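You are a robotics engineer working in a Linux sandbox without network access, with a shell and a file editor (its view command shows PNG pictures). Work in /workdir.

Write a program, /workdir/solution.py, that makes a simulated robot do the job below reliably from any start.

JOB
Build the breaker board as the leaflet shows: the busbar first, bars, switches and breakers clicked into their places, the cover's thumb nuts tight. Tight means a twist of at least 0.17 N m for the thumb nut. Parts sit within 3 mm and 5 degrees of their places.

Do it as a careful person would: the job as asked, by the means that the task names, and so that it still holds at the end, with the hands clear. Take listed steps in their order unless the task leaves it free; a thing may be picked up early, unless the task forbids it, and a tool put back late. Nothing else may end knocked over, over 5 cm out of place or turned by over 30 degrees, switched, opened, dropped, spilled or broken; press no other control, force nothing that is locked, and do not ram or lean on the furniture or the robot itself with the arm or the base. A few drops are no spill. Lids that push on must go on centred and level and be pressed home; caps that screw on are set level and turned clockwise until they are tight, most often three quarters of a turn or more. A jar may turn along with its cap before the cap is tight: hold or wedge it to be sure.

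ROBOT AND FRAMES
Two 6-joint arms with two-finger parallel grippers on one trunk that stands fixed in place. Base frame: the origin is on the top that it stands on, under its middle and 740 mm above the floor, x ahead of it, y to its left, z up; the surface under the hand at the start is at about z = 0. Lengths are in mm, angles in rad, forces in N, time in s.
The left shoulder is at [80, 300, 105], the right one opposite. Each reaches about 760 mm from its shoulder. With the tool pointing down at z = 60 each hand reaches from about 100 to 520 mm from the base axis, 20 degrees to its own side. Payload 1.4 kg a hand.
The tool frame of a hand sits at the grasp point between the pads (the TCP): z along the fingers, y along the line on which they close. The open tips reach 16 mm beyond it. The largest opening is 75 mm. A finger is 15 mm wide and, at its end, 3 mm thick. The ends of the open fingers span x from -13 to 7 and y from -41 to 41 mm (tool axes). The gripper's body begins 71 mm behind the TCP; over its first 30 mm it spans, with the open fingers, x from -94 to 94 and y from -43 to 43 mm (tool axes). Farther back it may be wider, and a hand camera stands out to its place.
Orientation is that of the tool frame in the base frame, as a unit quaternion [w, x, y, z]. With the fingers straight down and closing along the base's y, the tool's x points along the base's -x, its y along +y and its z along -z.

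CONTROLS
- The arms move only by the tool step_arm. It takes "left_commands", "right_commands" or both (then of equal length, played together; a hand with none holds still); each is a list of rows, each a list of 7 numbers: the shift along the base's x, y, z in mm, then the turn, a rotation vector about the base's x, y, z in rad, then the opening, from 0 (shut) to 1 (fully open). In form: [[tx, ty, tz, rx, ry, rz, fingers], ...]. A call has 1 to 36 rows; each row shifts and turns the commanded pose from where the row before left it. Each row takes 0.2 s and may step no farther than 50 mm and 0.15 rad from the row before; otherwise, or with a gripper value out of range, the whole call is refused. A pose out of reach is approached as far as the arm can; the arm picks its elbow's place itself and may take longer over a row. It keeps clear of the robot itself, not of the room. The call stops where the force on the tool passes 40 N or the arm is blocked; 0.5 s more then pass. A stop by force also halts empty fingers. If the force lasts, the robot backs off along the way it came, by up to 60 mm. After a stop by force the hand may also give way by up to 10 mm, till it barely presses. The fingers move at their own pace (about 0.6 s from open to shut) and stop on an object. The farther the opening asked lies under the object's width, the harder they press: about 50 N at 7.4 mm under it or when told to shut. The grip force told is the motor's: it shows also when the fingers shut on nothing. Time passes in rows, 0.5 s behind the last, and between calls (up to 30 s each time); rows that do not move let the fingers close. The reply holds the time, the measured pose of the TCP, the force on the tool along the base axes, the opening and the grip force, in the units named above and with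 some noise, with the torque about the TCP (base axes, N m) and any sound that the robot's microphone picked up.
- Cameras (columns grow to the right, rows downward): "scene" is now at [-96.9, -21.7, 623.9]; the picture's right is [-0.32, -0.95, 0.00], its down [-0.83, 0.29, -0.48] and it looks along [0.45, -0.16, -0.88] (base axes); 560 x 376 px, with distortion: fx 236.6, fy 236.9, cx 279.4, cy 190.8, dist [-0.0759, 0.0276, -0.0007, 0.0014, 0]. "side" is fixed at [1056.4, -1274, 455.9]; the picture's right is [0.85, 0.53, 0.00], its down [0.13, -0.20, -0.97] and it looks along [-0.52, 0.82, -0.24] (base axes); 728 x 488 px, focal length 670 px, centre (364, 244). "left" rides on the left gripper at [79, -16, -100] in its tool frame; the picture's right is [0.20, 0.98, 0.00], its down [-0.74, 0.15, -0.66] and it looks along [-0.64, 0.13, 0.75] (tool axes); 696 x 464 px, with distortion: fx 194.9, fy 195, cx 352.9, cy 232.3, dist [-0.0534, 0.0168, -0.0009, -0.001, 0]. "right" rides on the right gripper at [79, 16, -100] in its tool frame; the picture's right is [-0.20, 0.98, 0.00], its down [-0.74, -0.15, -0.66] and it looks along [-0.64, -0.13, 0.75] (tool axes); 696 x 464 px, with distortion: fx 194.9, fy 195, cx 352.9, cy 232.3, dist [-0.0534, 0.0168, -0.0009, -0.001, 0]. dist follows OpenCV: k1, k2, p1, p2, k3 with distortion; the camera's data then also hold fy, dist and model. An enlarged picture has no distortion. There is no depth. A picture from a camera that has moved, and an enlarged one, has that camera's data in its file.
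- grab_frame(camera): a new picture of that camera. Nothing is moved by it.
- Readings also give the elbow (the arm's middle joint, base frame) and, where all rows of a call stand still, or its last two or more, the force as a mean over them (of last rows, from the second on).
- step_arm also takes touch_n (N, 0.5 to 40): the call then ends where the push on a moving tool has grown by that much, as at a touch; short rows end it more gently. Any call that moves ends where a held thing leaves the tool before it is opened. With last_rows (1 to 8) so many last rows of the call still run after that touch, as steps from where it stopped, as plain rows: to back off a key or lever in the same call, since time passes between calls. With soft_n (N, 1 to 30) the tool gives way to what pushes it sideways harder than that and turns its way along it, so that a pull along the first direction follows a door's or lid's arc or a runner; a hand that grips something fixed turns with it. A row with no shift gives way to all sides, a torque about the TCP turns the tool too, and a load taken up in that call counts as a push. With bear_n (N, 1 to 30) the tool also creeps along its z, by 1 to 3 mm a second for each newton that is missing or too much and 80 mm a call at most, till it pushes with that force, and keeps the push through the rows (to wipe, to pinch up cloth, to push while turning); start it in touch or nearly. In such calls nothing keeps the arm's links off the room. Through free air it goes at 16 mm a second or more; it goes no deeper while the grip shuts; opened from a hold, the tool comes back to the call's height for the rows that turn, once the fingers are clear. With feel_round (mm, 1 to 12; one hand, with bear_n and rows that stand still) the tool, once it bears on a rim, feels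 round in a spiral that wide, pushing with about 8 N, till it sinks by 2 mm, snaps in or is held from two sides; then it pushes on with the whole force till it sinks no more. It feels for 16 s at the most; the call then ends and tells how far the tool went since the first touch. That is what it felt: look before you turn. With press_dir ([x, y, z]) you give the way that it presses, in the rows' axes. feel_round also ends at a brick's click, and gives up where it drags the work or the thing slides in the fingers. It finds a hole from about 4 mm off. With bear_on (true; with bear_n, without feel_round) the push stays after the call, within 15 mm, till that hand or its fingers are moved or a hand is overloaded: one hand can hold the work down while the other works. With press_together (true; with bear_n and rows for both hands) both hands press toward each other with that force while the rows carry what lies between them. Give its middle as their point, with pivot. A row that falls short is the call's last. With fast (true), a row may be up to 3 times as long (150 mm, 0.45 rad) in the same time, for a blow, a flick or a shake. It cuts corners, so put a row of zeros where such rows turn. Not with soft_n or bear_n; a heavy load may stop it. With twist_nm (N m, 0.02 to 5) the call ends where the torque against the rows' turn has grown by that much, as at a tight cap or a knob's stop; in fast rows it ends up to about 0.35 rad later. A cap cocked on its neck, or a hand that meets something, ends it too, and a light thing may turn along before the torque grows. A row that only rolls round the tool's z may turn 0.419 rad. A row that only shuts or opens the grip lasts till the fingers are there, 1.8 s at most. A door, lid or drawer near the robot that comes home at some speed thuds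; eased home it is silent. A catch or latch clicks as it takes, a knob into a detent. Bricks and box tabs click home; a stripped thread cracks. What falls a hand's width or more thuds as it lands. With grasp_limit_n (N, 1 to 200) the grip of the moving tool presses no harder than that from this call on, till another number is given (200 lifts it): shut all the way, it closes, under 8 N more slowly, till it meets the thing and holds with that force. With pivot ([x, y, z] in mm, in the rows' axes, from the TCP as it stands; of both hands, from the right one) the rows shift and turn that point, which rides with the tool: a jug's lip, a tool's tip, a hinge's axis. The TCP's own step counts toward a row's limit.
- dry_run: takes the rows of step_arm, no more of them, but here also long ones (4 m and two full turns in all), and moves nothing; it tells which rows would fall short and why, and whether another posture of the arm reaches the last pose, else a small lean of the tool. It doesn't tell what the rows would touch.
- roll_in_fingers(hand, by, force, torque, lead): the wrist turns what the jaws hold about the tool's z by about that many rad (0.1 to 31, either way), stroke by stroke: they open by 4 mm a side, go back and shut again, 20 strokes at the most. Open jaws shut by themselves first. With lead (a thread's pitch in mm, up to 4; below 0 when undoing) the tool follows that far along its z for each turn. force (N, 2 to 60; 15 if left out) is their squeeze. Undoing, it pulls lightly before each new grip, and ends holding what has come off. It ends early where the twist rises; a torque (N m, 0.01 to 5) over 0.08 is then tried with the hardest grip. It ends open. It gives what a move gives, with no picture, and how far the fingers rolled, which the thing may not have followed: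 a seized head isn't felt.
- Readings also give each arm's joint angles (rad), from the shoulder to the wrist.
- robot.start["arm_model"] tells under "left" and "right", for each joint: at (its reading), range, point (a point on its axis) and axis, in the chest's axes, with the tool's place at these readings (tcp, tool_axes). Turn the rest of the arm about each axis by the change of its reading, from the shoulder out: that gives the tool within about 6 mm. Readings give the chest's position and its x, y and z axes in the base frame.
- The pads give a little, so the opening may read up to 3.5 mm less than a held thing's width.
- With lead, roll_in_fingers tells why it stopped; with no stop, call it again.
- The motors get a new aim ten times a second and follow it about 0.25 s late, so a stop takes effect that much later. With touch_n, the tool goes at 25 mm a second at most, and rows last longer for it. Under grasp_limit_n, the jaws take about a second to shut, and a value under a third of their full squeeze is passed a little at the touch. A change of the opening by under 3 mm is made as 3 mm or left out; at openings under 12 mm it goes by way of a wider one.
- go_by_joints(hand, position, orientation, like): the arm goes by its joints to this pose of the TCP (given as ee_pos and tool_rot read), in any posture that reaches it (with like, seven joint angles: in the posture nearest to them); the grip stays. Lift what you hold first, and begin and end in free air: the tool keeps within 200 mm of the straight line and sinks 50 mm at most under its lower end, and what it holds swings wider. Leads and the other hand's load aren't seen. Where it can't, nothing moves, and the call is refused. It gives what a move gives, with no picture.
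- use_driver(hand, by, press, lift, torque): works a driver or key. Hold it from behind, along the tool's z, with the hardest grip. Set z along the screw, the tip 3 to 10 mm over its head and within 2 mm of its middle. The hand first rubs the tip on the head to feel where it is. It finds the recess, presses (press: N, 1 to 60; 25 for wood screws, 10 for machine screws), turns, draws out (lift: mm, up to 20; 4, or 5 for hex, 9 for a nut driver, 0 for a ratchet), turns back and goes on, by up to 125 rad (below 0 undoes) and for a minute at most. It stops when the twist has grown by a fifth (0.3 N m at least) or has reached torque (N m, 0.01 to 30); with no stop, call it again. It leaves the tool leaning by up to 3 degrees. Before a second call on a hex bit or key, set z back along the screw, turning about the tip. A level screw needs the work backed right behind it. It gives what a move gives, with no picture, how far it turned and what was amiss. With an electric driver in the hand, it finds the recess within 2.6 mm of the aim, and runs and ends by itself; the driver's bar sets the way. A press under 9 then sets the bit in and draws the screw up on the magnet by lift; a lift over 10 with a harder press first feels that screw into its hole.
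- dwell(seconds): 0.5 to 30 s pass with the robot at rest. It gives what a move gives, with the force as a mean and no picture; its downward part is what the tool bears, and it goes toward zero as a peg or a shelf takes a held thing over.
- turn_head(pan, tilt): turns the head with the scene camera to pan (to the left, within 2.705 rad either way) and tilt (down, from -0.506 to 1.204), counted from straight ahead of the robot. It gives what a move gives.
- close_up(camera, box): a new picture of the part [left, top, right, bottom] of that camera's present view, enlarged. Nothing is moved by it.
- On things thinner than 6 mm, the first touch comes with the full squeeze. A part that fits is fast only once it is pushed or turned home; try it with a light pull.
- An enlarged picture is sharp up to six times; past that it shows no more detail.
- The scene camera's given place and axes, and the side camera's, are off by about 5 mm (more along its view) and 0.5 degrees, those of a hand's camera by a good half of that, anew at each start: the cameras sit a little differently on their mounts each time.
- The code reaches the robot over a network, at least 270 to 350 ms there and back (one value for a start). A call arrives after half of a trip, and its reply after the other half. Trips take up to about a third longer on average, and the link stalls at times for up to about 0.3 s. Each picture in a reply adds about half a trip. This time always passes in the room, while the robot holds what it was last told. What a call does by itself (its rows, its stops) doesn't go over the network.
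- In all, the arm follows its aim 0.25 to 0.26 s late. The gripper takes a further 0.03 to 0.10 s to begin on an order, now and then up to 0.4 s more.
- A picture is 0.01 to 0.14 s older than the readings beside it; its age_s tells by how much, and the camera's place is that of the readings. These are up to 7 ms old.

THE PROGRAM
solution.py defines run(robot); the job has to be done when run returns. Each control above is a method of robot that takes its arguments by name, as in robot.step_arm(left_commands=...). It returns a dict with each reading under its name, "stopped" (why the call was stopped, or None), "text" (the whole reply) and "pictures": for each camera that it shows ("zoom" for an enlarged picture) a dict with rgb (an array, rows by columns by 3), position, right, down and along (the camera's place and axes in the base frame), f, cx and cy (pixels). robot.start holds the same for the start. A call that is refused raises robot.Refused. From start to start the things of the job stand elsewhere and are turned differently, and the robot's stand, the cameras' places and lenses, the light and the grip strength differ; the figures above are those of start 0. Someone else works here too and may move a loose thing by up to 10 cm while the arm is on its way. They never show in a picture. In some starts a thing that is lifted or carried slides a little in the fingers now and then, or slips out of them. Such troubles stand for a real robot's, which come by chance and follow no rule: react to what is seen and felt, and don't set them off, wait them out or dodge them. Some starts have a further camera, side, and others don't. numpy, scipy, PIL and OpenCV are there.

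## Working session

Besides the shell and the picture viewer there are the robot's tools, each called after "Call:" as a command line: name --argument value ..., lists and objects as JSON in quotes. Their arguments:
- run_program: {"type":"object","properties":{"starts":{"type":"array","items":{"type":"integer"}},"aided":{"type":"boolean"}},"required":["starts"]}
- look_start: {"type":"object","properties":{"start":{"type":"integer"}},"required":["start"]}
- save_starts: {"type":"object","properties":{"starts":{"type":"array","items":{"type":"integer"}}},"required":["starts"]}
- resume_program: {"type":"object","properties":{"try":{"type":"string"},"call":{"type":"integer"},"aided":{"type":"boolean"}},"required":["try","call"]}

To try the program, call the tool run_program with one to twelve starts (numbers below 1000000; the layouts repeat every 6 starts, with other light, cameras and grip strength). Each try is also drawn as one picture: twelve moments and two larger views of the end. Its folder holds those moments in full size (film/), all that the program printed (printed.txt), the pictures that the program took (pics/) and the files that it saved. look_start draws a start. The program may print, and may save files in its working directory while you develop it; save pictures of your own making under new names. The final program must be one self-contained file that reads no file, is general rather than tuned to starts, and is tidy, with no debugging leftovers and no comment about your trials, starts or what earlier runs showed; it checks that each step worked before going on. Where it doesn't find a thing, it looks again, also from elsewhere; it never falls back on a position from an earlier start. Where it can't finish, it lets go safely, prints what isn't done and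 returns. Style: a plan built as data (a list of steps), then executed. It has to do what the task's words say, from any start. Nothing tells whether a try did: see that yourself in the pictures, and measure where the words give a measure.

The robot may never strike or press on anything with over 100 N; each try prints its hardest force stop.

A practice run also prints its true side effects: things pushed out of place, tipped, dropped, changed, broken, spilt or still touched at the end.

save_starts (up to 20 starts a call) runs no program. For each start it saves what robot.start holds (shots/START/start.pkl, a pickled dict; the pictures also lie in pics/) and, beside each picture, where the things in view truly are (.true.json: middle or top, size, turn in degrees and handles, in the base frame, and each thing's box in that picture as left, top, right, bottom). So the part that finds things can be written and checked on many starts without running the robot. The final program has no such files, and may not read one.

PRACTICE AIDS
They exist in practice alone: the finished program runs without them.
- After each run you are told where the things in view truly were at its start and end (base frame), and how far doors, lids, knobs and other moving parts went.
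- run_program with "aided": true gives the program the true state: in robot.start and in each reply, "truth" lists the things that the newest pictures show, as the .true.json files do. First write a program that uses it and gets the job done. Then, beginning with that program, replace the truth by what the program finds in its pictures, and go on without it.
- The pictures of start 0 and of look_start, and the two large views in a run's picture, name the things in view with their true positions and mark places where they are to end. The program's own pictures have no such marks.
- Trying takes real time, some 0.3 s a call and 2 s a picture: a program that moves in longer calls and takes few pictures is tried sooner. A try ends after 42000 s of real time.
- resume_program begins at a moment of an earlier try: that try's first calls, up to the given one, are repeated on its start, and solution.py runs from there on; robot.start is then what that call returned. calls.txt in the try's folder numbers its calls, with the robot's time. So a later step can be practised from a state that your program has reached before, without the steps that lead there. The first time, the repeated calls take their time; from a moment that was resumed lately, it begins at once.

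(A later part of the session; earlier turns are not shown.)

```bash
cd /workdir && cat src/i_job.py; cat exp/harness.py; cat /tmp/g2.py
```

```text
# ---------------------------------------------------------------- the job

Step = collections.namedtuple('Step', 'part place rise aside gates fasten force')

# place: on the board. rise, aside: where the part comes from. gates: heights over the place where it gets tight.
# force: how hard it is pressed down at the most, in N.
PLAN = [
    Step('busbar', (0, -36.4, 4), 40, 0, (10,), lay, 25),
    Step('blue neutral bar', (-48, 64, 18), 30, 0, (5.5,), click, 45),
    Step('green earth bar', (48, 64, 18), 30, 0, (5.5,), click, 45),
    Step('black main switch', (-72, 0, 25.5), 32, 5, (4.7,), click, 45),
    Step('orange safety switch', (-36, 0, 25.5), 32, 6, (4.7,), click, 45),
    Step('red breaker', (-9, 0, 25.5), 32, 6, (4.7,), click, 45),
    Step('yellow breaker', (9, 0, 25.5), 32, 6, (4.7,), click, 45),
    Step('yellow breaker', (27, 0, 25.5), 32, 6, (4.7,), click, 45),
    Step('blue breaker', (45, 0, 25.5), 32, 6, (4.7,), click, 45),
    Step('blue breaker', (63, 0, 25.5), 32, 6, (4.7,), click, 45),
    Step('green breaker', (81, 0, 25.5), 32, 4, (16.2, 4.7), click, 45),
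    Step('cover', (0, 0, 12.2), 100, 0, (18.5, 13.4, 9.8), lay, 10),
    Step('thumb nut', (-102, -62, 76.5), 30, 0, (11.5,), screw, 10),
    Step('thumb nut', (102, 62, 76.5), 30, 0, (11.5,), screw, 10),
]
ATTEMPTS = 8


def choose(world, step):
    """The part to take next and its move: into its place if that goes well, else to a handier spot."""
    things = [t for t in world.loose if t.kind.name == step.part]
    if not things:
        raise Trouble(f'no {step.part} is in sight')
    approach = world.board.T[:3, :3] @ (2 * step.aside, 0, step.rise)
    options = fittings(world, things[0], world.board.T @ shift(*step.place), approach)
    if not options:
        raise Trouble(f'the place of the {step.part} cannot be reached')
    for thing in things:
        if thing.on_board:
            start = min((thing.T @ twin for twin in thing.kind.twins), key=lambda T: np.abs(T - options[0].end).sum())
            return options[0]._replace(start=start), thing, True
    moves = [(direct_move(world, t, options), t, True) for t in things]
    moves = [m for m in moves if m[0]]
    if not any(move.cost < options[0].cost + 5 or thing.shifted for move, thing, _ in moves):
        shifts = [(shifting_move(world, t, options[:1]), t, False) for t in things]
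        moves += [(move._replace(cost=move.cost + 2), thing, False) for move, thing, _ in shifts if move]
    if moves:
        return min(moves, key=lambda m: m[0].cost)
    move, neighbour = clearing_move(world, things[0])
    if move is None:
        world.mishaps.clear()
        world.blanks.append(things[0].T)
        raise Trouble(f'the {step.part} cannot be grasped')
    return move, neighbour, False


def move_part(world, step):
    """Takes the step's part into its place, or to a spot from where that can be done."""
    move, thing, direct = choose(world, step)
    log('MOVE', thing.kind.name, thing.T[:2, 3], describe(move), 'direct' if direct else move.end[:2, 3])  #DBG
    arm, in_place = move.arm, thing.on_board
    world.mishaps.append((arm.side, move.start @ move.grasp.T))
    take(world, thing, move)
    if not in_place:
        lift(world, arm)
    world.mishaps[-1] = (arm.side, move.end @ move.grasp.T)
    if direct:
        if not in_place:
            bring(world, arm, step, move.end)
        install(world, arm, step, move.end)
        check_seat(world, arm, thing, move.end)
        world.build_in(thing, step.place, thing.kind.name.endswith(('switch', 'breaker')))
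    else:
        thing.shifted = True
        put_down(world, arm, move.end)
    world.mishaps.pop()


def carry_out(world, step):
    checkpoint(step)  #DBG
    for _ in range(10):
        if (step.part, step.place) not in world.built:
            move_part(world, step)
    if (step.part, step.place) not in world.built:
        raise Trouble(f'the {step.part} cannot be brought within reach')
    if step.fasten is click:
        press_home(world)


def withdraw(world):
    """Leaves both hands empty and clear of everything."""
    for arm in world.arms:
        if np.abs(arm.q - arm.home).max() > 0.1:
            if not arm.held:
                arm.squeeze(max(arm.grip, arm.opening + TIGHT_PLAY))
            if arm.tool()[2, 3] < 200:
                arm.rise(25)
        if arm.held:
            move = setting_down(world, arm.held, [Option(0.0, arm, arm.grasp, None, None)])
            if move is None:
                raise Trouble(f'there is no room to put the {arm.held.kind.name} down')
            put_down(world, arm, move.end)
        park(world, arm)


def release(world):
    """The last resort: lowers what a hand still holds till it rests on something, and lets go."""
    for arm in world.arms:
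        if arm.held:
            arm.slide(moved(arm.tool(), -(height_of(arm.held.shape, arm.held.T) + 5) * UP), touch_n=8)
            let_go(arm, JAW_PLAY)


def persist(world, action, *details):
    """Tries an action till it works, starting afresh each time; returns why it doesn't, or None."""
    for attempt in range(ATTEMPTS):
        try:
            if attempt:
                withdraw(world)
                look_round(world)
            return action(world, *details)
        except (Trouble, world.robot.Refused) as trouble:
            log('TROUBLE', trouble)  #DBG
            reason = trouble
    return reason


def prepare(world):
    """Measures the hands' cameras, finds everything, and has a hand learn from the board how its readings err."""
    if world.elbow_room is None:
        for arm in world.arms:
            world.find_mount(arm)
            park(world, arm)
        look_round(world)
    if not world.board:
        raise Trouble('the board is not in sight')
    tool = world.board.T @ Grasp((0, 0, 110), 0, 0, 6, 0, 0).T
    arm = world.handiest(tool)
    go(world, arm, tool)
    sight_board(world, arm, arm.snap())


def execute(world, plan):
    """Does the steps in their order; returns why it stopped short, or None."""
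    reason = persist(world, prepare)
    for step in plan:
        reason = reason or persist(world, carry_out, step)
    return reason


def run(robot):
    world = World(robot, [step.part for step in PLAN])
    reason = execute(world, PLAN)
    if persist(world, withdraw):
        with contextlib.suppress(Trouble, robot.Refused):
            release(world)
            withdraw(world)
    if reason:
        print(f'Not done, since {reason}:', ', '.join(step.part for step in PLAN[len(world.built):]))


# ================================================================ dev harness
import pickle, copy, glob, traceback, time, os
np.set_printoptions(precision=1, suppress=True, linewidth=200)
SPY = None
def d6(A, B):
    D = inv(A) @ B; return np.r_[D[:3, 3], np.degrees(rotvec_of(D[:3, :3]))].round(1)
def log(*a):
    print(f'[{SPY.n}]', *a, file=SPY.file, flush=True)
    if a[0] in ('TROUBLE',):
        print(f'[{SPY.n}]', *a); SPY.troubles += 1
        if SPY.troubles >= MAX_TROUBLES: raise SystemExit
def describe(o):
    G = o.grasp.T; return f'{o.arm.side} cost {o.cost:.1f} tip {apply(G,(0,0,16)).round()} tilt {np.degrees(np.arccos(-G[2,2])):.0f} lean {np.degrees(o.grasp.lean):.0f} w {o.grasp.width:.0f}'
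def checkpoint(step): log('STEP', PLAN.index(step), step.part, f't={SPY.t:.0f}')
class Spy:
    def __init__(s, robot):
        s.r = robot; s.start = robot.start; s.Refused = robot.Refused; s.n = 0; s.w = None; s.states = {}; s.calls = []; s.matches = []; s.merged = []; s.t = 0; s.pics = 0; s.troubles = 0; s.seen = set()
        s.file = open('log.txt', 'w')
    def state(s):
        w = s.w; things = w.fixed + w.loose
        return copy.deepcopy(dict(arms=[{a: b for a, b in x.__dict__.items() if a not in ('robot', 'chain', 'held', 'grasp')} | {'graspv': x.grasp and x.grasp.__dict__} | {'heldi': things.index(x.held) if x.held in things else None} for x in w.arms],
            things=[{a: b for a, b in t.__dict__.items() if a not in ('kind', 'shape')} | {'name': t.kind.name, 'fixed': t in w.fixed} for t in things], merged=s.merged,
            handled=w.handled and w.handled.name, rest={a: b for a, b in w.__dict__.items() if a not in ('handled', 'robot', 'arms', 'stand', 'board', 'fixed', 'loose', 'elbow_room')}))
    def restore(s, saved, n):
        st = copy.deepcopy(saved['states'][n]); w = s.w; s.n = n; w.elbow_room = saved['elbow_room']; w.__dict__.update(st['rest']); things = []; w.handled = KINDS.get(st.get('handled'))
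        for d in st['things']:
            t = Thing(KINDS[d.pop('name')], d['T'], 1, 1); (w.fixed if d.pop('fixed') else w.loose).append(t); t.__dict__.update(d); things.append(t)
        w.board = next((t for t in w.fixed if t.kind.name == 'board'), None); s.merged = st['merged']
        if s.merged: w.board.shape = Shape(w.board.shape.solids + [x.shifted(p) for name, p in s.merged for x in KINDS[name].shape.solids], 3.0)
        for a, d in zip(w.arms, st['arms']):
            i = d.pop('heldi'); g = d.pop('graspv', None); a.grasp = Grasp((0, 0, 0), 0, 0, 0, 0, 0); a.grasp.__dict__.update(g or {}); a.__dict__.update(d); a.held = None if i is None else things[i]
    def __getattr__(s, name):
        def f(**k):
            if s.w: s.states[s.n] = s.state()
            try: r = getattr(s.r, name)(**k)
            except s.r.Refused as e:
                log('REFUSED', name, e); raise
            s.n += 1; s.t = r.get('t', s.t)
            for p in r.get('pictures', {}).values(): s.pics += 1; p['tag'] = s.pics
            s.calls.append((s.n, name, k, {a: b for a, b in r.items() if a != 'pictures'}))
            for u in r.get('truth') or []:
                key = (u['name'], tuple(np.round(u['centre'])), round(u['yaw']))
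                if key not in s.seen: s.seen.add(key); log('      truth', u['name'], u['centre'], u['yaw'], {k: v for k, v in u.items() if k not in ('name', 'centre', 'yaw', 'box', 'size', 'handles')} or '')
            if r.get('stopped') or r.get('heard') or name in ('roll_in_fingers',):
                log('   !', name, r.get('stopped'), [l for l in r['text'].split('\n') if not l.startswith(('t:', 'left_', 'right_', 'chest', 'head', 'right joints', 'left joints', 'truth'))])
            return r
        return f
    def save(s):
        s.states[s.n] = s.state()
        pickle.dump(dict(states=s.states, calls=s.calls, matches=s.matches, elbow_room=s.w.elbow_room, start={k: v for k, v in s.start.items()}, pics=s.pics), open('dump.pkl', 'wb'))
_build_in, _match, _view_init = World.build_in, World.match, View.__init__
def build_in(w, thing, place, merge):
    if merge: SPY.merged.append((thing.kind.name, place))
    _build_in(w, thing, place, merge)
def match(w, views, thing, cov, *a, **k):
    prior = thing.T; fit = _match(w, views, thing, cov, *a, **k)
    SPY.matches.append(dict(n=SPY.n, name=thing.kind.name, views=[(v.tag, v.T) for v in views], prior=prior, cov=cov, fit=fit and (fit.T, fit.score), merged=list(SPY.merged),
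        others=[(t.kind.name, t.T) for t in w.fixed + w.loose if t is not thing], arms=[(x.side, x.opening, x.tool()) for x in w.arms]))
    return fit
def view_init(v, picture, T=None): _view_init(v, picture, T); v.tag = picture.get('tag')
World.build_in, World.match, View.__init__ = build_in, match, view_init
RESUME, RESUMES, MAX_TROUBLES = None, [], 12
def main(world):
    why = None if RESUME else persist(world, prepare)
    for step in PLAN[max(0, len(world.built) - 1):]:
        why = why or persist(world, carry_out, step)
    persist(world, withdraw)
    print('why', why)
def run(robot):
    global SPY, RESUME
    SPY = Spy(robot); t0 = time.time(); c0 = time.process_time()
    for run_, n_ in RESUMES if robot.start['t'] > 0 else ():
        saved = pickle.load(open(glob.glob(f'/workdir/runs/{run_}*/dump.pkl')[0], 'rb'))
        if any(c[0] == n_ and abs(c[3].get('t', -9) - robot.start['t']) < 0.6 for c in saved['calls']): RESUME = (run_, n_); SPY.start = saved['start']; break
    SPY.w = w = World(SPY, [step.part for step in PLAN])
    if RESUME: SPY.restore(saved, RESUME[1])
    try: main(w)
    except SystemExit: pass
    except Exception: traceback.print_exc(); traceback.print_exc(file=SPY.file)
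    SPY.save(); print(f'calls {SPY.n} pics {SPY.pics} sim {SPY.t:.0f}s real {time.time()-t0:.0f}s cpu {time.process_time()-c0:.0f}s built {len(PLAN)-sum(w.wanted.values())}')
exec(open('/workdir/dev.py').read())
import time
D=Dump('041_start83'); w=D.world(597); w.head=vec(-97,-22,624); arm=w.arms[0]; t0=time.time()
arm.grasp=Grasp((0,0,0),0,0,0,0,0); arm.grasp.__dict__.update(D.states[597]['arms'][0]['graspv'])
mv=setting_down(w,arm.held,[Option(0.,arm,arm.grasp,None,None)]); print(mv.cost,mv.end[:3,3],time.time()-t0)
for p in (mv.end,pose(mv.end[:3,:3],(70,-110,0))):
    try: way_to(w,arm,arm.angles(arm.lifted(p@inv(arm.held.in_hand),28)))
    except Trouble as e: print(e)
    print(time.time()-t0)
D=Dump('041_start81'); w=D.world(206); w.head=vec(-97,-22,624); t0=time.time()
table=w.open_table(5,8)+8*UP; hidden=table[~in_sight(table,w.head,w.bodies())]; print(len(table),len(hidden))
for k in range(4):
    arm,tool,seen=lookout(w,hidden); print(arm.side,tool[:3,3],tool[:3,0],seen.sum(),hidden[seen].mean(0),time.time()-t0); hidden=hidden[~seen]
```

```bash
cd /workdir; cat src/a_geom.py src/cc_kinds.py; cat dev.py
```

```text
import collections
import contextlib
import functools
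import itertools
import math
import re

import cv2
import numpy as np
from scipy.spatial import ConvexHull
from scipy.spatial.transform import Rotation


# ---------------------------------------------------------------- geometry

def vec(*values):
    return np.array(values, float)


def unit(v):
    return v / np.linalg.norm(v)


def rot(rotvec):
    return cv2.Rodrigues(np.asarray(rotvec, float).reshape(3, 1))[0]


def rotvec_of(R):
    return Rotation.from_matrix(R).as_rotvec()


def pose(R=None, p=(0, 0, 0)):
    T = np.eye(4)
    if R is not None:
        T[:3, :3] = R
    T[:3, 3] = p
    return T


def shift(x, y, z):
    return pose(None, (x, y, z))


def turn(x, y, z):
    return pose(rot((x, y, z)))


def flat_pose(x, y, yaw, z=0.0):
    return pose(rot((0, 0, yaw)), (x, y, z))


def inv(T):
    return pose(T[:3, :3].T, -T[:3, :3].T @ T[:3, 3])


def apply(T, points):
    return np.asarray(points, float) @ T[:3, :3].T + T[:3, 3]


def yaw_of(T):
    return math.atan2(T[1, 0], T[0, 0])


def gap(A, B):
    """The shift and the turn (base axes) that take pose A to pose B."""
    return B[:3, 3] - A[:3, 3], rotvec_of(B[:3, :3] @ A[:3, :3].T)


def between(A, B, share):
    d, w = gap(A, B)
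    return pose(rot(w * share) @ A[:3, :3], A[:3, 3] + d * share)


def moved(T, d, w=(0, 0, 0)):
    return pose(rot(w) @ T[:3, :3], T[:3, 3] + np.asarray(d, float))


class Chain:
    """The six joints of one arm, from the model that the robot gives at the start."""

    USED = [0, 1, 3, 4, 5, 6]

    def __init__(self, model, chest):
        take = lambda key: np.array(model[key], float)[self.USED]
        self.at, self.limits = take('at'), take('range')
        self.limits[2, 1] -= 0.4                    # folded any farther, the arm meets its own foot
        self.points = take('point') + chest
        self.axes = np.array([unit(a) for a in take('axis')])
        u, _, vt = np.linalg.svd(np.array(model['tool_axes'], float).T)
        self.tool = pose(u @ vt, np.array(model['tcp']) + chest)

    def links(self, q):
        """The tool's pose, and each joint's point and axis, at the angles q."""
        R, p = np.eye(3), np.zeros(3)
        points, axes = np.empty((6, 3)), np.empty((6, 3))
        for i in range(6):
            points[i], axes[i] = R @ self.points[i] + p, R @ self.axes[i]
            R = R @ rot(self.axes[i] * (q[i] - self.at[i]))
            p = points[i] - R @ self.points[i]
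        return pose(R, p) @ self.tool, points, axes

    def forward(self, q):
        return self.links(q)[0]

    def jacobian(self, q):
        T, points, axes = self.links(q)
        return T, np.vstack([np.cross(axes, T[:3, 3] - points).T, axes.T])

    def inverse(self, goal, q=None):
        """Joint angles for a pose, whatever the limits; None where it is too far."""
        if q is None:
            d = goal[:3, 3] - self.points[0]
            q = self.at.copy()
            q[0] = math.atan2(d[1], d[0]) * self.axes[0][2]
            q[5] += rotvec_of(self.forward(q)[:3, :3].T @ goal[:3, :3])[2] * -self.axes[5][2]
        q = np.array(q, float)
        scale = vec(1, 1, 1, 200, 200, 200)
        for _ in range(40):
            T, J = self.jacobian(q)
            miss = np.concatenate(gap(T, goal)) * scale
            if np.abs(miss).max() < 0.02:
                q[5] = (q[5] + math.pi) % math.tau - math.pi
                return q
            J = J * scale[:, None]
            step = np.linalg.solve(J.T @ J + 25 * np.eye(6), J.T @ miss)
            q += step * min(1.0, 0.4 / np.abs(step).max())
        return None

    def room(self, q):
        """How far the angles q are from the nearest joint limit; a nearly straight elbow has little left to give."""
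        if q is None:
            return -1.0
        low, high = q - self.limits[:, 0], self.limits[:, 1] - q
        return float(min(low.min(), high.min(), 0.4 * low[2] ** 2))


# ---------------------------------------------------------------- kinds of things and ways to hold them

UP = vec(0, 0, 1)
FINGERS_DOWN = np.diag([-1.0, 1.0, -1.0])


class Grasp:
    """The tool's pose in a thing's frame, from the place of the fingertips and three angles in degrees.

    The tilt is about the line on which the jaws close; a lean sets the jaws askew to the faces.
    All are given for the thing turned as in 'lying'.
    """

    def __init__(self, tip, width, yaw, tilt, lean, cost, lying=np.eye(4)):
        yaw_, tilt_, lean_ = np.radians((yaw, tilt, lean))
        R = rot((0, 0, yaw_)) @ rot((lean_, 0, 0)) @ rot((0, -tilt_, 0)) @ FINGERS_DOWN
        self.T = inv(lying) @ pose(R, tip) @ shift(0, 0, -FINGERTIP)
        self.width, self.lean, self.cost = width, lean_, cost

    def suits(self, T):
        """Whether the hand stays above the table with the thing at the pose T."""
        tool = T @ self.T
        return height_of(fingers_shape(round(self.width)), tool) > 0.5 and height_of(palm_shape('right'), tool) > 6


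def grasps(tips, width, tilts, yaws=(0,), leans=(0,), cost=0.0, lying=np.eye(4)):
    """All combinations; the first tilt is the best one."""
    return [Grasp(tip, width, yaw, tilt, lean, cost + abs(tilt - tilts[0]) / 4 + abs(lean) / 2, lying)
            for tip in tips for yaw in yaws for tilt in tilts for lean in leans]


Sign = collections.namedtuple('Sign', 'colour middle size')


class Kind:
    """A kind of thing.

    signs: patches of a telling colour; the first serves when it stands upright, the last when it has fallen over.
    least: the least scores of a true match, as the head and as a hand sees it.
    folds: how many turns about its z leave it the same.
    fitting: the grasps with which it can be put into its place; moving: more that serve to shift it or stand it up.
    falls: the quarter turns about its x and y after which it can lie on the table.
    period: the distance at which a pattern on it repeats along x.
    pushing: where the fingertips go to press it home when it stands in its place.
    """

    def __init__(self, name, shape, signs, least, folds=1, fitting=(), moving=(), falls=(), period=0.0, pushing=None):
        self.name, self.shape, self.signs, self.folds = name, shape, signs, folds
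        self.least_afar, self.least_near = least
        self.period, self.pushing = period, pushing
        self.fitting, self.moving = fitting, [*fitting, *moving]
        self.twins = [turn(0, 0, k * math.tau / folds) for k in range(folds)]
        self.rests = [np.eye(4)]
        for x, y in falls:
            T = turn(x * math.pi / 2, y * math.pi / 2, 0)
            self.rests.append(moved(T, -np.r_[apply(T, shape.middle)[:2], height_of(shape, T)]))

    def levelled(self, T):
        """The pose nearest to T in which it rests on the table."""
        rest = max((rest @ twin for rest in self.rests for twin in self.twins), key=lambda R: R[2, :3] @ T[2, :3])
        frame = T @ inv(rest)
        return flat_pose(*frame[:2, 3], yaw_of(frame)) @ rest


def module_kind(name, colour, slots):
    half, tilts = slots * PITCH / 2 - 0.3, (6, 0, 13, 20, 28, -8, 36, 44)
    top = Sign(PAINT['red'], (0, -8, 71), 9) if colour == 'black' else Sign(PAINT[colour], (0, 0, 60), 14)
    off_neighbour = lambda tilt: max(-1.5, 9.5 - half + 16 * math.tan(math.radians(tilt)))
    fitting = [Grasp((off_neighbour(tilt), 0, 50), 44.8, 0, tilt, 0, abs(tilt - 4) / 4)
               for tilt in (4, -3, 10, 15, 20, 28) if off_neighbour(tilt) < 5.5]
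    moving = grasps([(0, 0, 46)], 2 * half, tilts + (52, -44), (90, -90), cost=1)
    moving += grasps([(0, 0, 30)], 2 * half, (80, 92, 68, -80, -92), (90, -90), cost=6)
    for yaw, way in ((0, 1), (180, -1)):
        moving += grasps([(-1.5 * way, 0, 50)], 44.8, tilts, (yaw,), cost=0.5)
        moving += grasps([(2.5 * way, 0, 55)], 44.8, (58, 62, 75, 88, 100, 112), (yaw,), cost=6)
        moving += grasps([(-2.5 * way, 0, 57)], 44.8, (-53, -47, -70, -82, -94), (yaw,), cost=6)
        for side in (1, -1):
            moving += grasps([(23 * side, 35 * way, -2.5)], 46, (4, 14, 26, 38), (90 * way,), cost=8,
                             lying=turn(0, side * math.pi / 2, 0))
    return Kind(name, module_shape(colour, slots), [top, Sign(WHITE, (0, 0, 24), 26)], (0.45, 0.2), 1, fitting, moving,
                [(0, 1), (0, -1), (1, 0), (-1, 0)], pushing=Grasp((0, 0, 46), 58, 0, 4, 0, 0))


def bar_kind(name, colour, seen_as):
    tilts = (12, 6, 18, 24, 30, 0, 36, 42)
    return Kind(name, bar_shape(colour), [Sign(seen_as, (0, 0, 7), 18)], (0.06, 0.2), 2,
                grasps([(-3, 0, 5)], 12, tilts[:4]),
                grasps([(-3, 0, 5), (-26, 0, 5), (22, 0, 5)], 12, tilts, cost=1)
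                + grasps([(-3, 0, 7), (-26, 0, 7)], 12, tilts, leans=(-12, 12, -22, 22), cost=2),
                period=SCREW_PITCH, pushing=Grasp((0, 0, 19), 0, 0, 10, 0, 0))


def busbar_kind():
    tilts = (10, 4, 16, 22, 28, 34, 40)
    return Kind('busbar', busbar_shape(), [Sign((150, 80, 45), (0, 0, 10), 35)], (0.2, 0.2), 2,
                grasps([(-3, 0, 4)], 7, tilts[:4]),
                grasps([(-3, 0, 4), (-45, 0, 4), (40, 0, 4)], 7, tilts, cost=1)
                + grasps([(-3, 0, 6), (-45, 0, 6)], 7, tilts, leans=(-12, 12), cost=2), period=PITCH)


def cover_kind():
    tilts = (18, 24, 30, 36, 42, 48, 54, 60)
    return Kind('cover', cover_shape(), [Sign(WHITE, (0, 0, 50), 65)], (0.5, 0.33), 1,
                grasps([(-3, -47.5, 67.5)], 14, tilts[:3]),
                grasps([(-3, -47.5, 68)], 14, tilts, cost=1) + grasps([(-24, -47.5, 68)], 14, tilts, cost=4)
                + grasps([(3, -47.5, 68)], 14, tilts, (180,), cost=1))


def nut_kind():
    return Kind('thumb nut', nut_shape(), [Sign((40, 42, 48), (0, 0, 11), 9)], (0.52, 0.38), 12,
                grasps([(0, 0, 6)], NUT_WIDTH, (4, 10, 16, 22, 28, 34, 40)))


KINDS = {kind.name: kind for kind in [
    Kind('leaflet', leaflet_shape(), [Sign(WHITE, (0, -55, 80), 100)], (0.35, 0.2)),
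    Kind('board', board_shape(), [Sign((135, 135, 135), (0, 0, 12), 60)], (0.25, 0.18)),
    cover_kind(), module_kind('orange safety switch', 'orange', 2), module_kind('black main switch', 'black', 2),
    *(module_kind(colour + ' breaker', colour, 1) for colour in ('red', 'yellow', 'blue', 'green')),
    busbar_kind(), bar_kind('blue neutral bar', 'blue', (40, 75, 140)),
    bar_kind('green earth bar', 'green', (45, 105, 62)), nut_kind()]}
exec(open('/workdir/src/a_geom.py').read())
import json,pickle,glob
from PIL import Image
from mont import mont
np.set_printoptions(precision=2,suppress=True,linewidth=170)
def load(f):
    f=f[:-4] if f.endswith('.png') else f
    c=json.load(open(f+'.json'))
    for k in('position','right','down','along','dist'):
        if k in c: c[k]=np.array(c[k],float)
    c['rgb']=np.array(Image.open(f+'.png').convert('RGB')); return c
def pic(run,n): return load(glob.glob(f'/workdir/runs/{run}/pics/{n:03d}_*.png')[0])
def campose(c): return pose(np.array([c['right'],c['down'],c['along']]).T,c['position'])
def back(c,u,z):
    d=c['along']+c['right']*(u[0]-c['cx'])/c['f']+c['down']*(u[1]-c['cy'])/c['f']
    return c['position']+d*(z-c['position'][2])/d[2]
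def rectify(c,T,xr,yr,s=4,grid=10):
    X,Y=np.meshgrid(np.arange(xr[0],xr[1],1/s),np.arange(yr[1],yr[0],-1/s))
    P=apply(inv(campose(c))@T,np.stack([X,Y,0*X],-1))
    im=cv2.remap(c['rgb'],(c['f']*P[...,0]/P[...,2]+c['cx']-.5).astype('f4'),(c['f']*P[...,1]/P[...,2]+c['cy']-.5).astype('f4'),cv2.INTER_CUBIC)
    return im
def gridded(im,xr,yr,s=4,grid=10):
    im=im.copy()
    for x in range(-(-xr[0]//grid)*grid,xr[1],grid):
        for y in range(-(-yr[0]//grid)*grid,yr[1],grid):
            cv2.circle(im,(int((x-xr[0])*s),int((yr[1]-y)*s)),1,(255,0,0),-1)
        if x%(2*grid)==0: cv2.putText(im,str(x),(int((x-xr[0])*s)-10,12),0,.4,(255,255,0))
    for y in range(-(-yr[0]//grid)*grid,yr[1],grid):
        if y%(2*grid)==0: cv2.putText(im,str(y),(0,int((yr[1]-y)*s)+4),0,.4,(255,255,0))
    return im
for f in('b_shape','d_view'): exec(open(f'/workdir/src/{f}.py').read())
def draw(view,items,others=(),k=2):
    im=cv2.resize(view.rgb,None,fx=k,fy=k,interpolation=cv2.INTER_CUBIC)
    for shape,T in items:
        e=Edges(view,shape,T,[o for o in list(items)+list(others) if o[1] is not T],most=3000)
        for u in e.pixels: cv2.circle(im,tuple(((u+.5)*k*16-8).astype(int)),12,(255,0,0),-1,cv2.LINE_AA,4)
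    return im
def shot(run,n):
    fs=sorted(glob.glob(f'/workdir/runs/{run}/pics/*.png')); out=[]
    for f in fs:
        k=int(f.split('/')[-1][:3])
        if k==n: out.append(View(load(f)))
        elif k>n and out:
            if 'zoom' not in f: break
            v=View(load(f))
            if np.linalg.norm(v.T[:3,3]-out[0].T[:3,3])<1: v.T=out[0].T; out.append(v)
    return out
def bundle(make,P,free,shots,Ts,spacing=2.037,iters=(7,5,4,4,3),others=None,prior=2.):
    P=dict(P); Ts=list(Ts); n=len(free)
    for reach in iters:
        S=Shape(make(P),spacing); Sd=[Shape(make({**P,k:P[k]+1e-4}),spacing) for k in free]
        A=np.eye(n)/prior**2; b=np.zeros(n); sc=[]
        for i,vs in enumerate(shots):
            oth=others[i] if others else ()
            f=fit_pose(vs,S,Ts[i],doubt(10,5),oth,reaches=(reach,),most=2500); T=Ts[i]=f.T; sc.append(f.score)
            H=np.zeros((6+n,6+n)); g=np.zeros(6+n)
            for v in vs:
                e=Edges(v,S,T,oth,2500)
                if len(e)<5: continue
                pl,me=e.candidates(reach); sig=np.hypot(.6,.2*e.scale*reach/3)
                like=me*np.exp(-.5*(pl/sig[:,None]/1.5)**2); sh=like/(like.sum(1,keepdims=True)+.1)
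                eye=apply(inv(T),v.T[:3,3]); J=e.jacobian(T,T[:3,3])
                Jd=np.stack([(((s.outline(eye)[1][e.index]-e.local)@T[:3,:3].T)*J[:,:3]).sum(1)/1e-4 for s in Sd],1)
                J=np.hstack([J,Jd]); w=e.weight/sig**2*.3
                H+=J.T@(J*(w*sh.sum(1))[:,None]); g+=J.T@(w*(sh*pl).sum(1))
            K=np.linalg.inv(H[:6,:6]+np.linalg.inv(doubt(10,5)))
            A+=H[6:,6:]-H[6:,:6]@K@H[:6,6:]; b+=g[6:]-H[6:,:6]@K@g[:6]
        d=np.linalg.solve(A,b)
        for k,x in zip(free,d): P[k]+=x
    sd=np.sqrt(np.diag(np.linalg.inv(A)))
    print(' '.join(f'{k}={P[k]:.2f}({s:.2f})' for k,s in zip(free,sd))); print('scores',np.array(sc))
    return P,Ts
def plot(series,w=500,h=350,title=''):
    im=np.full((h,w,3),255,np.uint8); X=np.concatenate([s[0] for s in series]);Y=np.concatenate([s[1] for s in series])
    x0,x1,y0,y1=X.min(),X.max()+1e-9,Y.min(),Y.max()+1e-9
    f=lambda x,y:(int(40+(x-x0)/(x1-x0)*(w-50)),int(h-20-(y-y0)/(y1-y0)*(h-35)))
    for k in range(5):
        x=x0+(x1-x0)*k/4;y=y0+(y1-y0)*k/4
        cv2.line(im,f(x,y0),f(x,y1),(220,)*3);cv2.line(im,f(x0,y),f(x1,y),(220,)*3)
        cv2.putText(im,f'{x:.3g}',(f(x,y0)[0]-15,h-5),0,.35,(0,0,0));cv2.putText(im,f'{y:.3g}',(0,f(x0,y)[1]),0,.35,(0,0,0))
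    cv2.putText(im,title,(60,12),0,.45,(0,0,0))
    for s,c in zip(series,[(0,0,255),(255,0,0),(0,160,0),(200,120,0),(160,0,160),(0,160,160)]):
        p=[f(x,y) for x,y in zip(*s)]
        cv2.polylines(im,[np.array(p)],False,c,1)
        for u in p: cv2.circle(im,u,2,c,-1)
    return im
def logged(run):
    """(call number, views, state after the following non-picture call's start) for each hand picture of a Spy run"""
    d=glob.glob(f'/workdir/runs/{run}*')[0]; L=pickle.load(open(d+'/log.pkl','rb')); S=pickle.load(open(d+'/states.pkl','rb'))
    fs=[f for f in sorted(glob.glob(d+'/pics/*.png')) if not f.split('/')[-1].startswith('000')]
    calls=[l for l in L if l[1] in('grab_frame','close_up')]; fs=fs[-len(calls):]; out=[]
    for (n,name,k,r),f in zip(calls,fs):
        if name=='grab_frame': out.append([n,k['camera'],[f]])
        elif out: out[-1][0]=n; out[-1][2].append(f)
    res=[]
    for n,cam,ff in out:
        if cam in('left','right'):
            st=S[n]; a=st['arms'][cam]; c=Chain.__new__(Chain); c.__dict__.update(a['chainvars']); e=a['errors']
            tool=moved(c.forward(a['q']+e[:6]),e[6:9]+e[9:12],e[12:])
            res.append(dict(n=n,files=ff,cam=tool@a['mount'],tool=tool,opening=a['opening'],held=None if a['heldi'] is None else st['things'][a['heldi']]['name'],T={t['name']:t['T'] for t in st['things']},side=cam))
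    return res
def views_of(s): return [View(load(f),s['cam']) for f in s['files']]
for f in('c_models','cc_kinds','dd_find'): exec(open(f'/workdir/src/{f}.py').read())
def pano(s,run='015'):
    fs=sorted(glob.glob(f'/workdir/runs/{run}_start{s}/pics/*zoom.png'))[-9:]; return stitched([load(fs[k]) for k in (4,1,3,5,7,0,2,6,8)])
def truth(s):
    t=[]
    for k in (s%6,s%6+6,s%6+12):
      for f in glob.glob(f'/workdir/shots/{k}/pics/*.true.json'):
        for u in json.load(open(f))['things']:
            if not any(u['centre']==v['centre'] for v in t): t.append(u)
    return t
def ground(v,u,z):
    d=v.T[:3,:3]@np.r_[(np.array(u)-v.centre)/v.focal,1]; return v.T[:3,3]+d*(z-v.T[2,3])/d[2]
def log(*a): print(*a)
def d6(A,B):
    D=inv(A)@B; return np.r_[D[:3,3],np.degrees(rotvec_of(D[:3,:3]))].round(1)
for f in('e_arm','f_world','g_plan'): exec(open(f'/workdir/src/{f}.py').read())
class Fake:
    def __init__(s,n): s.start=pickle.load(open(f'/workdir/shots/{n}/start.pkl','rb'))
for f in('h_hand','i_job'): exec(open(f'/workdir/src/{f}.py').read())
class Dump:
    def __init__(s,run):
        s.dir=glob.glob(f'/workdir/runs/{run}*')[0]; s.__dict__.update(pickle.load(open(s.dir+'/dump.pkl','rb')))
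        s.files=[f for f in sorted(glob.glob(s.dir+'/pics/*.png'),key=lambda f:int(f.split('/')[-1].split('_')[0])) if not f.split('/')[-1].startswith('000_')][-s.pics:]
    def views(s,m): return [View(load(s.files[t-1]),T) for t,T in m['views']]
    def shape(s,name,merged):
        sh=KINDS[name].shape
        return Shape(sh.solids+[x.shifted(p) for n,p in merged for x in KINDS[n].shape.solids],3.0) if name=='board' and merged else sh
    def others(s,m): return [(stand_shape(),np.eye(4))]+[(s.shape(n,m['merged']),T) for n,T in m['others']]+[b for side,o,T in m['arms'] for b in((fingers_shape(round(o)),T),(palm_shape(side),T))]
    def at(s,n): return [m for m in s.matches if m['n']==n]
    def overlay(s,n,which=None,k=1.0):
        ims=None
        for m in s.at(n):
            vs=s.views(m); T=m['fit'][0] if m['fit'] else m['prior']
            if ims is None: ims={t:cv2.resize(v.rgb,None,fx=k,fy=k,interpolation=cv2.INTER_CUBIC) for (t,_),v in zip(m['views'],vs)}
            for (t,_),v in zip(m['views'],vs):
                if t in ims:
                    for u in Edges(v,s.shape(m['name'],m['merged']),T,s.others(m),2500).pixels: cv2.circle(ims[t],tuple((((u+.5)*k-.5)*16).astype(int)),10,(0,255,255) if m['name']=='board' else (255,0,255),-1,cv2.LINE_AA,4)
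        ims=list(ims.values()); return ims if which is None else [ims[i] for i in which]
    def world(s,n):
        class R: start=s.start
        w=World(R,[st.part for st in PLAN]); st=pickle.loads(pickle.dumps(s.states[n])); w.elbow_room=s.elbow_room; w.__dict__.update(st['rest']); things=[]
        for d in st['things']:
            t=Thing(KINDS[d.pop('name')],d['T'],1,1); (w.fixed if d.pop('fixed') else w.loose).append(t); t.__dict__.update(d); things.append(t)
        w.board=next((t for t in w.fixed if t.kind.name=='board'),None); w.board and setattr(w.board,"shape",s.shape("board",st["merged"]))
        for a,d in zip(w.arms,st['arms']):
            i=d.pop('heldi'); a.__dict__.update(d); a.held=None if i is None else things[i]
        return w
def pano2(run):
    fs=sorted(glob.glob(f'/workdir/runs/{run}*/pics/*zoom.png'),key=lambda f:int(f.split('/')[-1].split('_')[0]))[-9:]; v=stitched([load(f) for f in fs]); v.even_out(TABLE_SAMPLES); return v
def calls(run,a,b,side):
    D=Dump(run)
    for n,name,k,r in D.calls:
        if a<=n<=b and name=='step_arm' and side+'_commands' in k:
            rows=np.array(k[side+'_commands']); odd=[l[:200] for l in r['text'].split('\n') if not l.startswith(('t:','left_','right_','chest','head','right joints','left joints','truth'))]
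            print(n,len(rows),rows[:,:3].sum(0).round(0),np.array(r[side+'_ee_pos']).round(0),np.array(r[side+'_joint angles'])[[0,1,3,4,5,6]],np.array(r[side+'_wrist_force']).round(0),r[side+'_width'],*odd)
def pano1(run):
    fs=sorted(glob.glob(f'/workdir/runs/{run}*/pics/*zoom.png'),key=lambda f:int(f.split('/')[-1].split('_')[0]))[2:11]; v=stitched([load(f) for f in fs]); v.even_out(TABLE_SAMPLES); return v
```

```bash
cd /workdir && cat src/c_models.py src/dd_find.py
```

```text
# ---------------------------------------------------------------- the kit and the robot, in mm

GREY, DARK, STEEL, SLOT = (170, 170, 165), (85, 85, 90), (135, 135, 130), (60, 60, 60)
WHITE, BLACK, SHADE, MATT = (225, 225, 220), (50, 48, 50), finish((60, 66, 70), 1), finish((42, 43, 47), 1)
BRASS, SCREW = finish((175, 140, 60), 0.35), finish((200, 200, 205), 0.5)
COPPER = finish((228, 120, 50), (0.62, 0.4, 0.25))
PAINT = {'black': BLACK, 'orange': (228, 125, 55), 'red': (200, 55, 55),
         'yellow': (230, 195, 45), 'blue': (50, 100, 195), 'green': (55, 150, 80)}
PITCH, SCREW_PITCH = 18.0, 9.42
POST = vec(102, 62)
FINGERTIP = 16.0
NUT_WIDTH = 24.2


def board_shape():
    """x runs along the rail, y towards the holders of the bars, z up from the table."""
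    solids = [box(116, 81, (0, 4.3), GREY), box(94, 17, (28.8, 30.2), STEEL), box(91.7, 14.4, (4, 28.8), GREY, 2)]
    for k in range(10):
        x = (k - 4.5) * PITCH
        solids.append(box((x - 5.45, x + 5.45), 2.45, (30.2, 30.25), SLOT))
    for a in (-1, 1):
        x = a * 48
        solids += [box((a * 116.1, a * 113), 81, (0, 22.1), GREY, 1), box(116, (a * 81, a * 77.9), (0, 22.1), GREY, 1),
                   box((a * 116, a * 138), 11.8, (0, 3), GREY), box((a * 90.7, a * 94.2), 17, (30, 41.7), DARK, 0.6),
                   box((x - 41.4, x + 41.4), (54.5, 73.5), (4, 18), DARK, 0.6),
                   box((a * 88.7, a * 91.7), (-43.4, -29.4), (4, 14), DARK, 0.6),
                   rod(*a * POST, 5.7, (4, 73), WHITE), rod(*a * POST, 3.1, (73, 87), GREY)]
        for b in (-1, 1):
            solids += [box((a * 70, a * 91.7), (-36.4 + b * 7, -36.4 + b * 4.05), (4, 14), DARK, 0.6),
                       box((x + b * 41.4, x + b * 38.4), (54.5, 73.5), (18, 22), DARK, 0.6)]
            solids += [box((x + b * 12, x + b * 41.4), (64 + c * 9.5, 64 + c * 6.5), (18, 22), DARK, 0.6)
                       for c in (-1, 1)]
    return Shape(solids, 3.0)


def module_shape(colour, slots):
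    """A switch or a breaker: a white body with a notch for the rail, a coloured nose and a lever."""
    half = slots * PITCH / 2 - 0.3
    lever = PAINT['red'] if colour == 'black' else BLACK
    return Shape([box(half, 42, (4.4, 46), WHITE, 0.5), box(half, (18.5, 42), (0, 6), WHITE, 0.5),
                  box(half, (-42, -18.5), (0, 6), WHITE, 0.5), box(half - 0.07, 22.4, (46, 66.2), PAINT[colour], 0.5),
                  box(half - 3, (-11.4, -4.7), (66.2, 74.1), lever, 1.4)], 2.0)


def bar_shape(colour):
    screws = [rod(k * SCREW_PITCH, 0, 2.7, (18.6, 19.9), SCREW) for k in range(-3, 4)]
    base = box(38.1, 6.1, (0, 12.6), finish(PAINT[colour], gloss=1.7), 1)
    return Shape([base, box(34.2, 3.95, (12.6, 18.6), BRASS, 0.3), *screws], 1.5)


def busbar_shape():
    teeth = [box((x - 4, x + 4), 0.8, (14, 19.8), COPPER) for x in (np.arange(10) - 4.5) * PITCH]
    return Shape([box(88, 3.5, (0, 14), finish(PAINT['orange'], gloss=1.7), 1.1), *teeth], 2.0)


def cover_shape():
    solids = [box(39.7, (-54.5, -40.5), (64, 81.5), (105, 105, 105), 1.5)]
    for a in (-1, 1):
        solids += [box(120, (a * 23.25, a * 85), (61, 64), WHITE), box((a * 91.2, a * 120), 85, (61, 64), WHITE),
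                   box(120, (a * 82, a * 85), (0.5, 64), WHITE), box((a * 117, a * 120), 85, (0.5, 64), WHITE),
                   box(117, (a * 81.9, a * 82), (0.5, 61), SHADE), box((a * 116.9, a * 117), 82, (0.5, 61), SHADE),
                   rod(*a * POST, 4, (64, 64.05), SLOT)]
    return Shape(solids, 3.0)


def nut_shape():
    """A twelve-sided knob on a collar, with two of its flats across y."""
    angles = (np.arange(12) + 0.5) * math.tau / 12
    ring = lambda radius, z: [(radius * math.cos(a), radius * math.sin(a), z) for a in angles]
    knob = Solid(ring(12.38, 4.4) + ring(12.38, 16.7) + ring(11.4, 17.85), MATT)
    return Shape([knob, rod(0, 0, 7.9, (0, 4.4), MATT), rod(0, 0, 3.3, (17.85, 17.9), (15, 15, 15))], 1.2)


def leaflet_shape():
    panel = [(x, y + t, z) for x in (-210, 210) for y, z in ((-96, 0), (38, 265)) for t in (0, 3)]
    return Shape([Solid(panel, WHITE), box(210, (-93, 96), (0, 2), GREY)], 8.0)


def stand_shape():
    """The head's pole and the feet of both arms, in the base frame."""
    ring = np.arange(8) * math.tau / 8
    pole = [(x + 22 * math.cos(a), 22 * math.sin(a), z) for x, z in ((0, 60), (-135, 500)) for a in ring]
    solids = [rod(0, 0, 56, (0, 10), GREY), rod(0, 0, 44, (10, 75), BLACK), Solid(pole, BLACK)]
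    for y in (-300, 300):
        solids += [rod(60, y, 58, (0, 140), BLACK), box((22, 98), (y - 105, y + 105), (0, 6), BLACK)]
    return Shape(solids, 8.0)


@functools.lru_cache(maxsize=None)
def fingers_shape(opening, spacing=4.0):
    """Both fingers in the tool frame, each by its cross-sections: z, near and far edge, inner and outer face."""
    sections = [(FINGERTIP, 3.9, -4.7, 0, 3.4), (8.4, 5.5, -15.4, 0, 4.2), (-9.4, 5.1, -29.2, 0.2, 7.4),
                (-55, 5.5, -65.3, 3.2, 26.2)]
    solids = []
    for a in (-1, 1):
        rings = [[(x, a * (opening / 2 + y), z)
                  for x, y in ((near, inner), (near, outer), (far, inner + 0.5 * (z < 12)), (far, inner + 2.6))]
                 for z, near, far, inner, outer in sections]
        solids += [Solid(low + high, (55, 55, 57)) for low, high in zip(rings, rings[1:])]
    return Shape(solids, spacing)


@functools.lru_cache(maxsize=None)
def palm_shape(side):
    """The gripper's body with its camera and the wrist, in the tool frame."""
    y = 16 if side == 'right' else -16
    stalk = [(x, y + b, z + c) for x, z in ((70, -112), (-20, -165)) for b in (-6, 6) for c in (-6, 6)]
    return Shape([box((-94, 7), 48, (-80, -55), BLACK), rod(-44, 0, 32, (-200, -80), BLACK, 8),
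                  box((-96, -70), 22, (-120, -80), BLACK), box((62, 96), (y - 17, y + 17), (-118, -84), BLACK),
                  Solid(stalk, BLACK), box((-120, -10), 36, (-275, -135), BLACK)], 6.0)


# ---------------------------------------------------------------- finding things on the table

def table_grid(low, high, step, z=0.0):
    x, y = np.meshgrid(*(np.arange(a, b, step) for a, b in zip(low, high)))
    return np.stack([x, y, np.full(x.shape, z)], -1)


def best_first(fits):
    return sorted((f for f in fits if f.count >= 20), key=lambda f: -f.score)


def distinct(poses):
    return [T for k, T in enumerate(poses) if all(np.linalg.norm(gap(T, other)[0]) > 1 for other in poses[:k])]


def rays_over(view, shape, T):
    """Rays spread evenly over the part of a view where a body may show, and the colours found there."""
    eye, middle = view.T[:3, 3], apply(T, shape.middle)
    right = unit(np.cross(middle - eye, view.T[:3, 1]))
    across = np.array([right, unit(np.cross(middle - eye, right))]) * shape.radius
    points = middle + table_grid((-1, -1), (1, 1), 0.025).reshape(-1, 3)[:, :2] @ across
    pixels = view.project(points)
    rays = (points - eye) / np.linalg.norm(points - eye, axis=1, keepdims=True)
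    inside = view.inside(pixels)
    return rays[inside], view.sample(pixels[None])[0][inside]


def presence(view, shape, T, others):
    """From 0 to 1, whether enough of a body is in sight, and looks more like it than like the table."""
    rays, found = rays_over(view, shape, T)
    _, colour, _, owner = cast([(shape, T), *others], view.T[:3, 3], rays)
    whole, seen = (cast([(shape, T)], view.T[:3, 3], rays)[3] == 0).sum(), (owner == 0).sum()
    alike = (colour_gap(found, colour) < colour_gap(found, vec(*TABLE))) & (owner == 0)
    return min(1.0, alike.sum() / (0.55 * seen + 3)) * min(1.0, seen / (0.7 * whole + 1))


def discord(view, shape, poses, others):
    """For each of a body's poses, the share of the picture thereabouts that would look otherwise than it does."""
    eye = view.T[:3, 3]
    points = np.vstack([apply(T, shape.skin[::len(shape.skin) // 500 + 1]) for T in poses])
    points = points[view.inside(view.project(points))]
    if not len(points):
        return np.zeros(len(poses))
    found, rays = view.sample(view.project(points)[None])[0], points - eye
    rays /= np.linalg.norm(rays, axis=1, keepdims=True)
    expected = (cast([(shape, T), *others], eye, rays)[1] for T in poses)
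    return vec(*(np.minimum(1, colour_gap(found, colours) / 0.35 ** 2).mean() for colours in expected))


def way_round(view, shape, T, others):
    """Near 1 if a nearly symmetric body looks as it should at the pose T, near -1 if it is turned half round."""
    rays, found = rays_over(view, shape, T)
    this, other = (cast([(shape, P), *others], view.T[:3, 3], rays) for P in (T, T @ turn(0, 0, math.pi)))
    seen = (this[3] == 0) | (other[3] == 0)
    if seen.sum() < 50 or ((this[3] == 0) & (other[3] == 0)).sum() < 0.88 * seen.sum():
        return 0.0
    this, other, found = (np.log(colours[seen] + 25) for colours in (this[1], other[1], found))
    found -= (this + other) / 2
    found -= np.median(found, axis=0)
    return float(2 * (found * (this - other)).sum() / (((this - other) ** 2).sum() + 1))


def bare_table(view, places):
    """Which places show the table's tint in an evened view, in light or in shade."""
    pixels = view.project(places)
    return (tint_gap(view.sample(pixels), vec(*TABLE)) < 0.13 ** 2) & view.inside(pixels)


def table_outline(view, area):
    """A function that tells how far points lie inside the largest stretch of bare table."""
    places = table_grid(*area, 10)
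    _, labels, stats, _ = cv2.connectedComponentsWithStats(cv2.medianBlur(bare_table(view, places).astype(np.uint8), 3))
    sides = ConvexHull(places[labels == 1 + stats[1:, cv2.CC_STAT_AREA].argmax()][:, :2]).equations
    return lambda points: -(points[..., :2] @ sides[:, :2].T + sides[:, 2]).max(-1)


def seeds(view, sign, height, area, others, count):
    """Places at this height over the table where a patch of the sign's colour stands out."""
    step = max(2.0, sign.size / 8)
    places = table_grid(*area, step, height)
    pixels = view.project(places)
    liking = (likeness(view.sample(pixels), sign.colour) * view.inside(pixels)).astype(np.float32)
    liking *= table_outline(view, area)(places) > 35 - sign.size
    lit = liking > 0.05
    rays = places[lit] - view.T[:3, 3]
    reach = cast(others, view.T[:3, 3], rays / np.linalg.norm(rays, axis=1, keepdims=True))[0]
    liking[lit] *= reach > np.linalg.norm(rays, axis=1) + 12
    inner, outer = (cv2.GaussianBlur(liking, (0, 0), k * sign.size / step, borderType=cv2.BORDER_CONSTANT)
                    for k in (1, 2))
    merit = inner - outer
    peaks = np.flatnonzero((merit == cv2.dilate(merit, np.ones((7, 7)))) & (merit > max(0.15 * merit.max(), 0.005)))
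    return places.reshape(-1, 3)[peaks[np.argsort(-merit.flat[peaks])[:count]]]


def spot(view, kind, rest, area, others, count=5):
    """The best fit of the kind, in one of its rests, at each likely place of an evened view; the best first."""
    shape, sign, fits = kind.shape, kind.signs[0 if rest is kind.rests[0] else -1], []
    cov, patch = doubt((30, 30, 0.5), (0.3, 0.3, 8)), apply(rest, sign.middle)
    yaws = np.arange(0, math.tau / (kind.folds if abs(rest[2, 2]) > 0.5 else 1) - 0.1, math.radians(10))
    for seed in seeds(view, sign, patch[2], area, others, count):
        pixel = max(shape.radius / 35, np.linalg.norm(seed - view.T[:3, 3]) / view.focal[0])
        slide = int(max(8, min(1.2 * sign.size / pixel, 24)))
        near = view.towards(seed, pixel, int(1.6 * shape.radius / pixel) + slide + 10)
        poses = [flat_pose(*seed[:2], yaw) @ shift(-patch[0], -patch[1], 0) @ rest for yaw in yaws]
        rough = [fit_pose([near], shape, T, cov, others, reaches=(5, 3), most=300).T
                 for T in search(near, shape, poses, cov, slide, others, 4)]
        polish = lambda T: fit_pose([view], shape, T, cov, others, reaches=(7, 4, 3), most=500)
        fine = best_first(map(polish, rough))
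        if fine and kind.folds == 1:
            both = best_first([fine[0], polish(fine[0].T @ turn(0, 0, math.pi))])
            fine = sorted(both, key=lambda f: -f.score - 0.2 * way_round(view, shape, f.T, others))
        for fit in fine[:1]:
            fit = polish(polish(fit.T).T)
            fit.score *= presence(view, shape, fit.T, others)
            if all(separation(shape, fit.T, *other, 0) > -6 for other in others):
                fits.append(fit)
    inside = table_outline(view, area)
    return best_first(fit for fit in fits if inside(apply(fit.T, shape.skin)).max() > 15)
```

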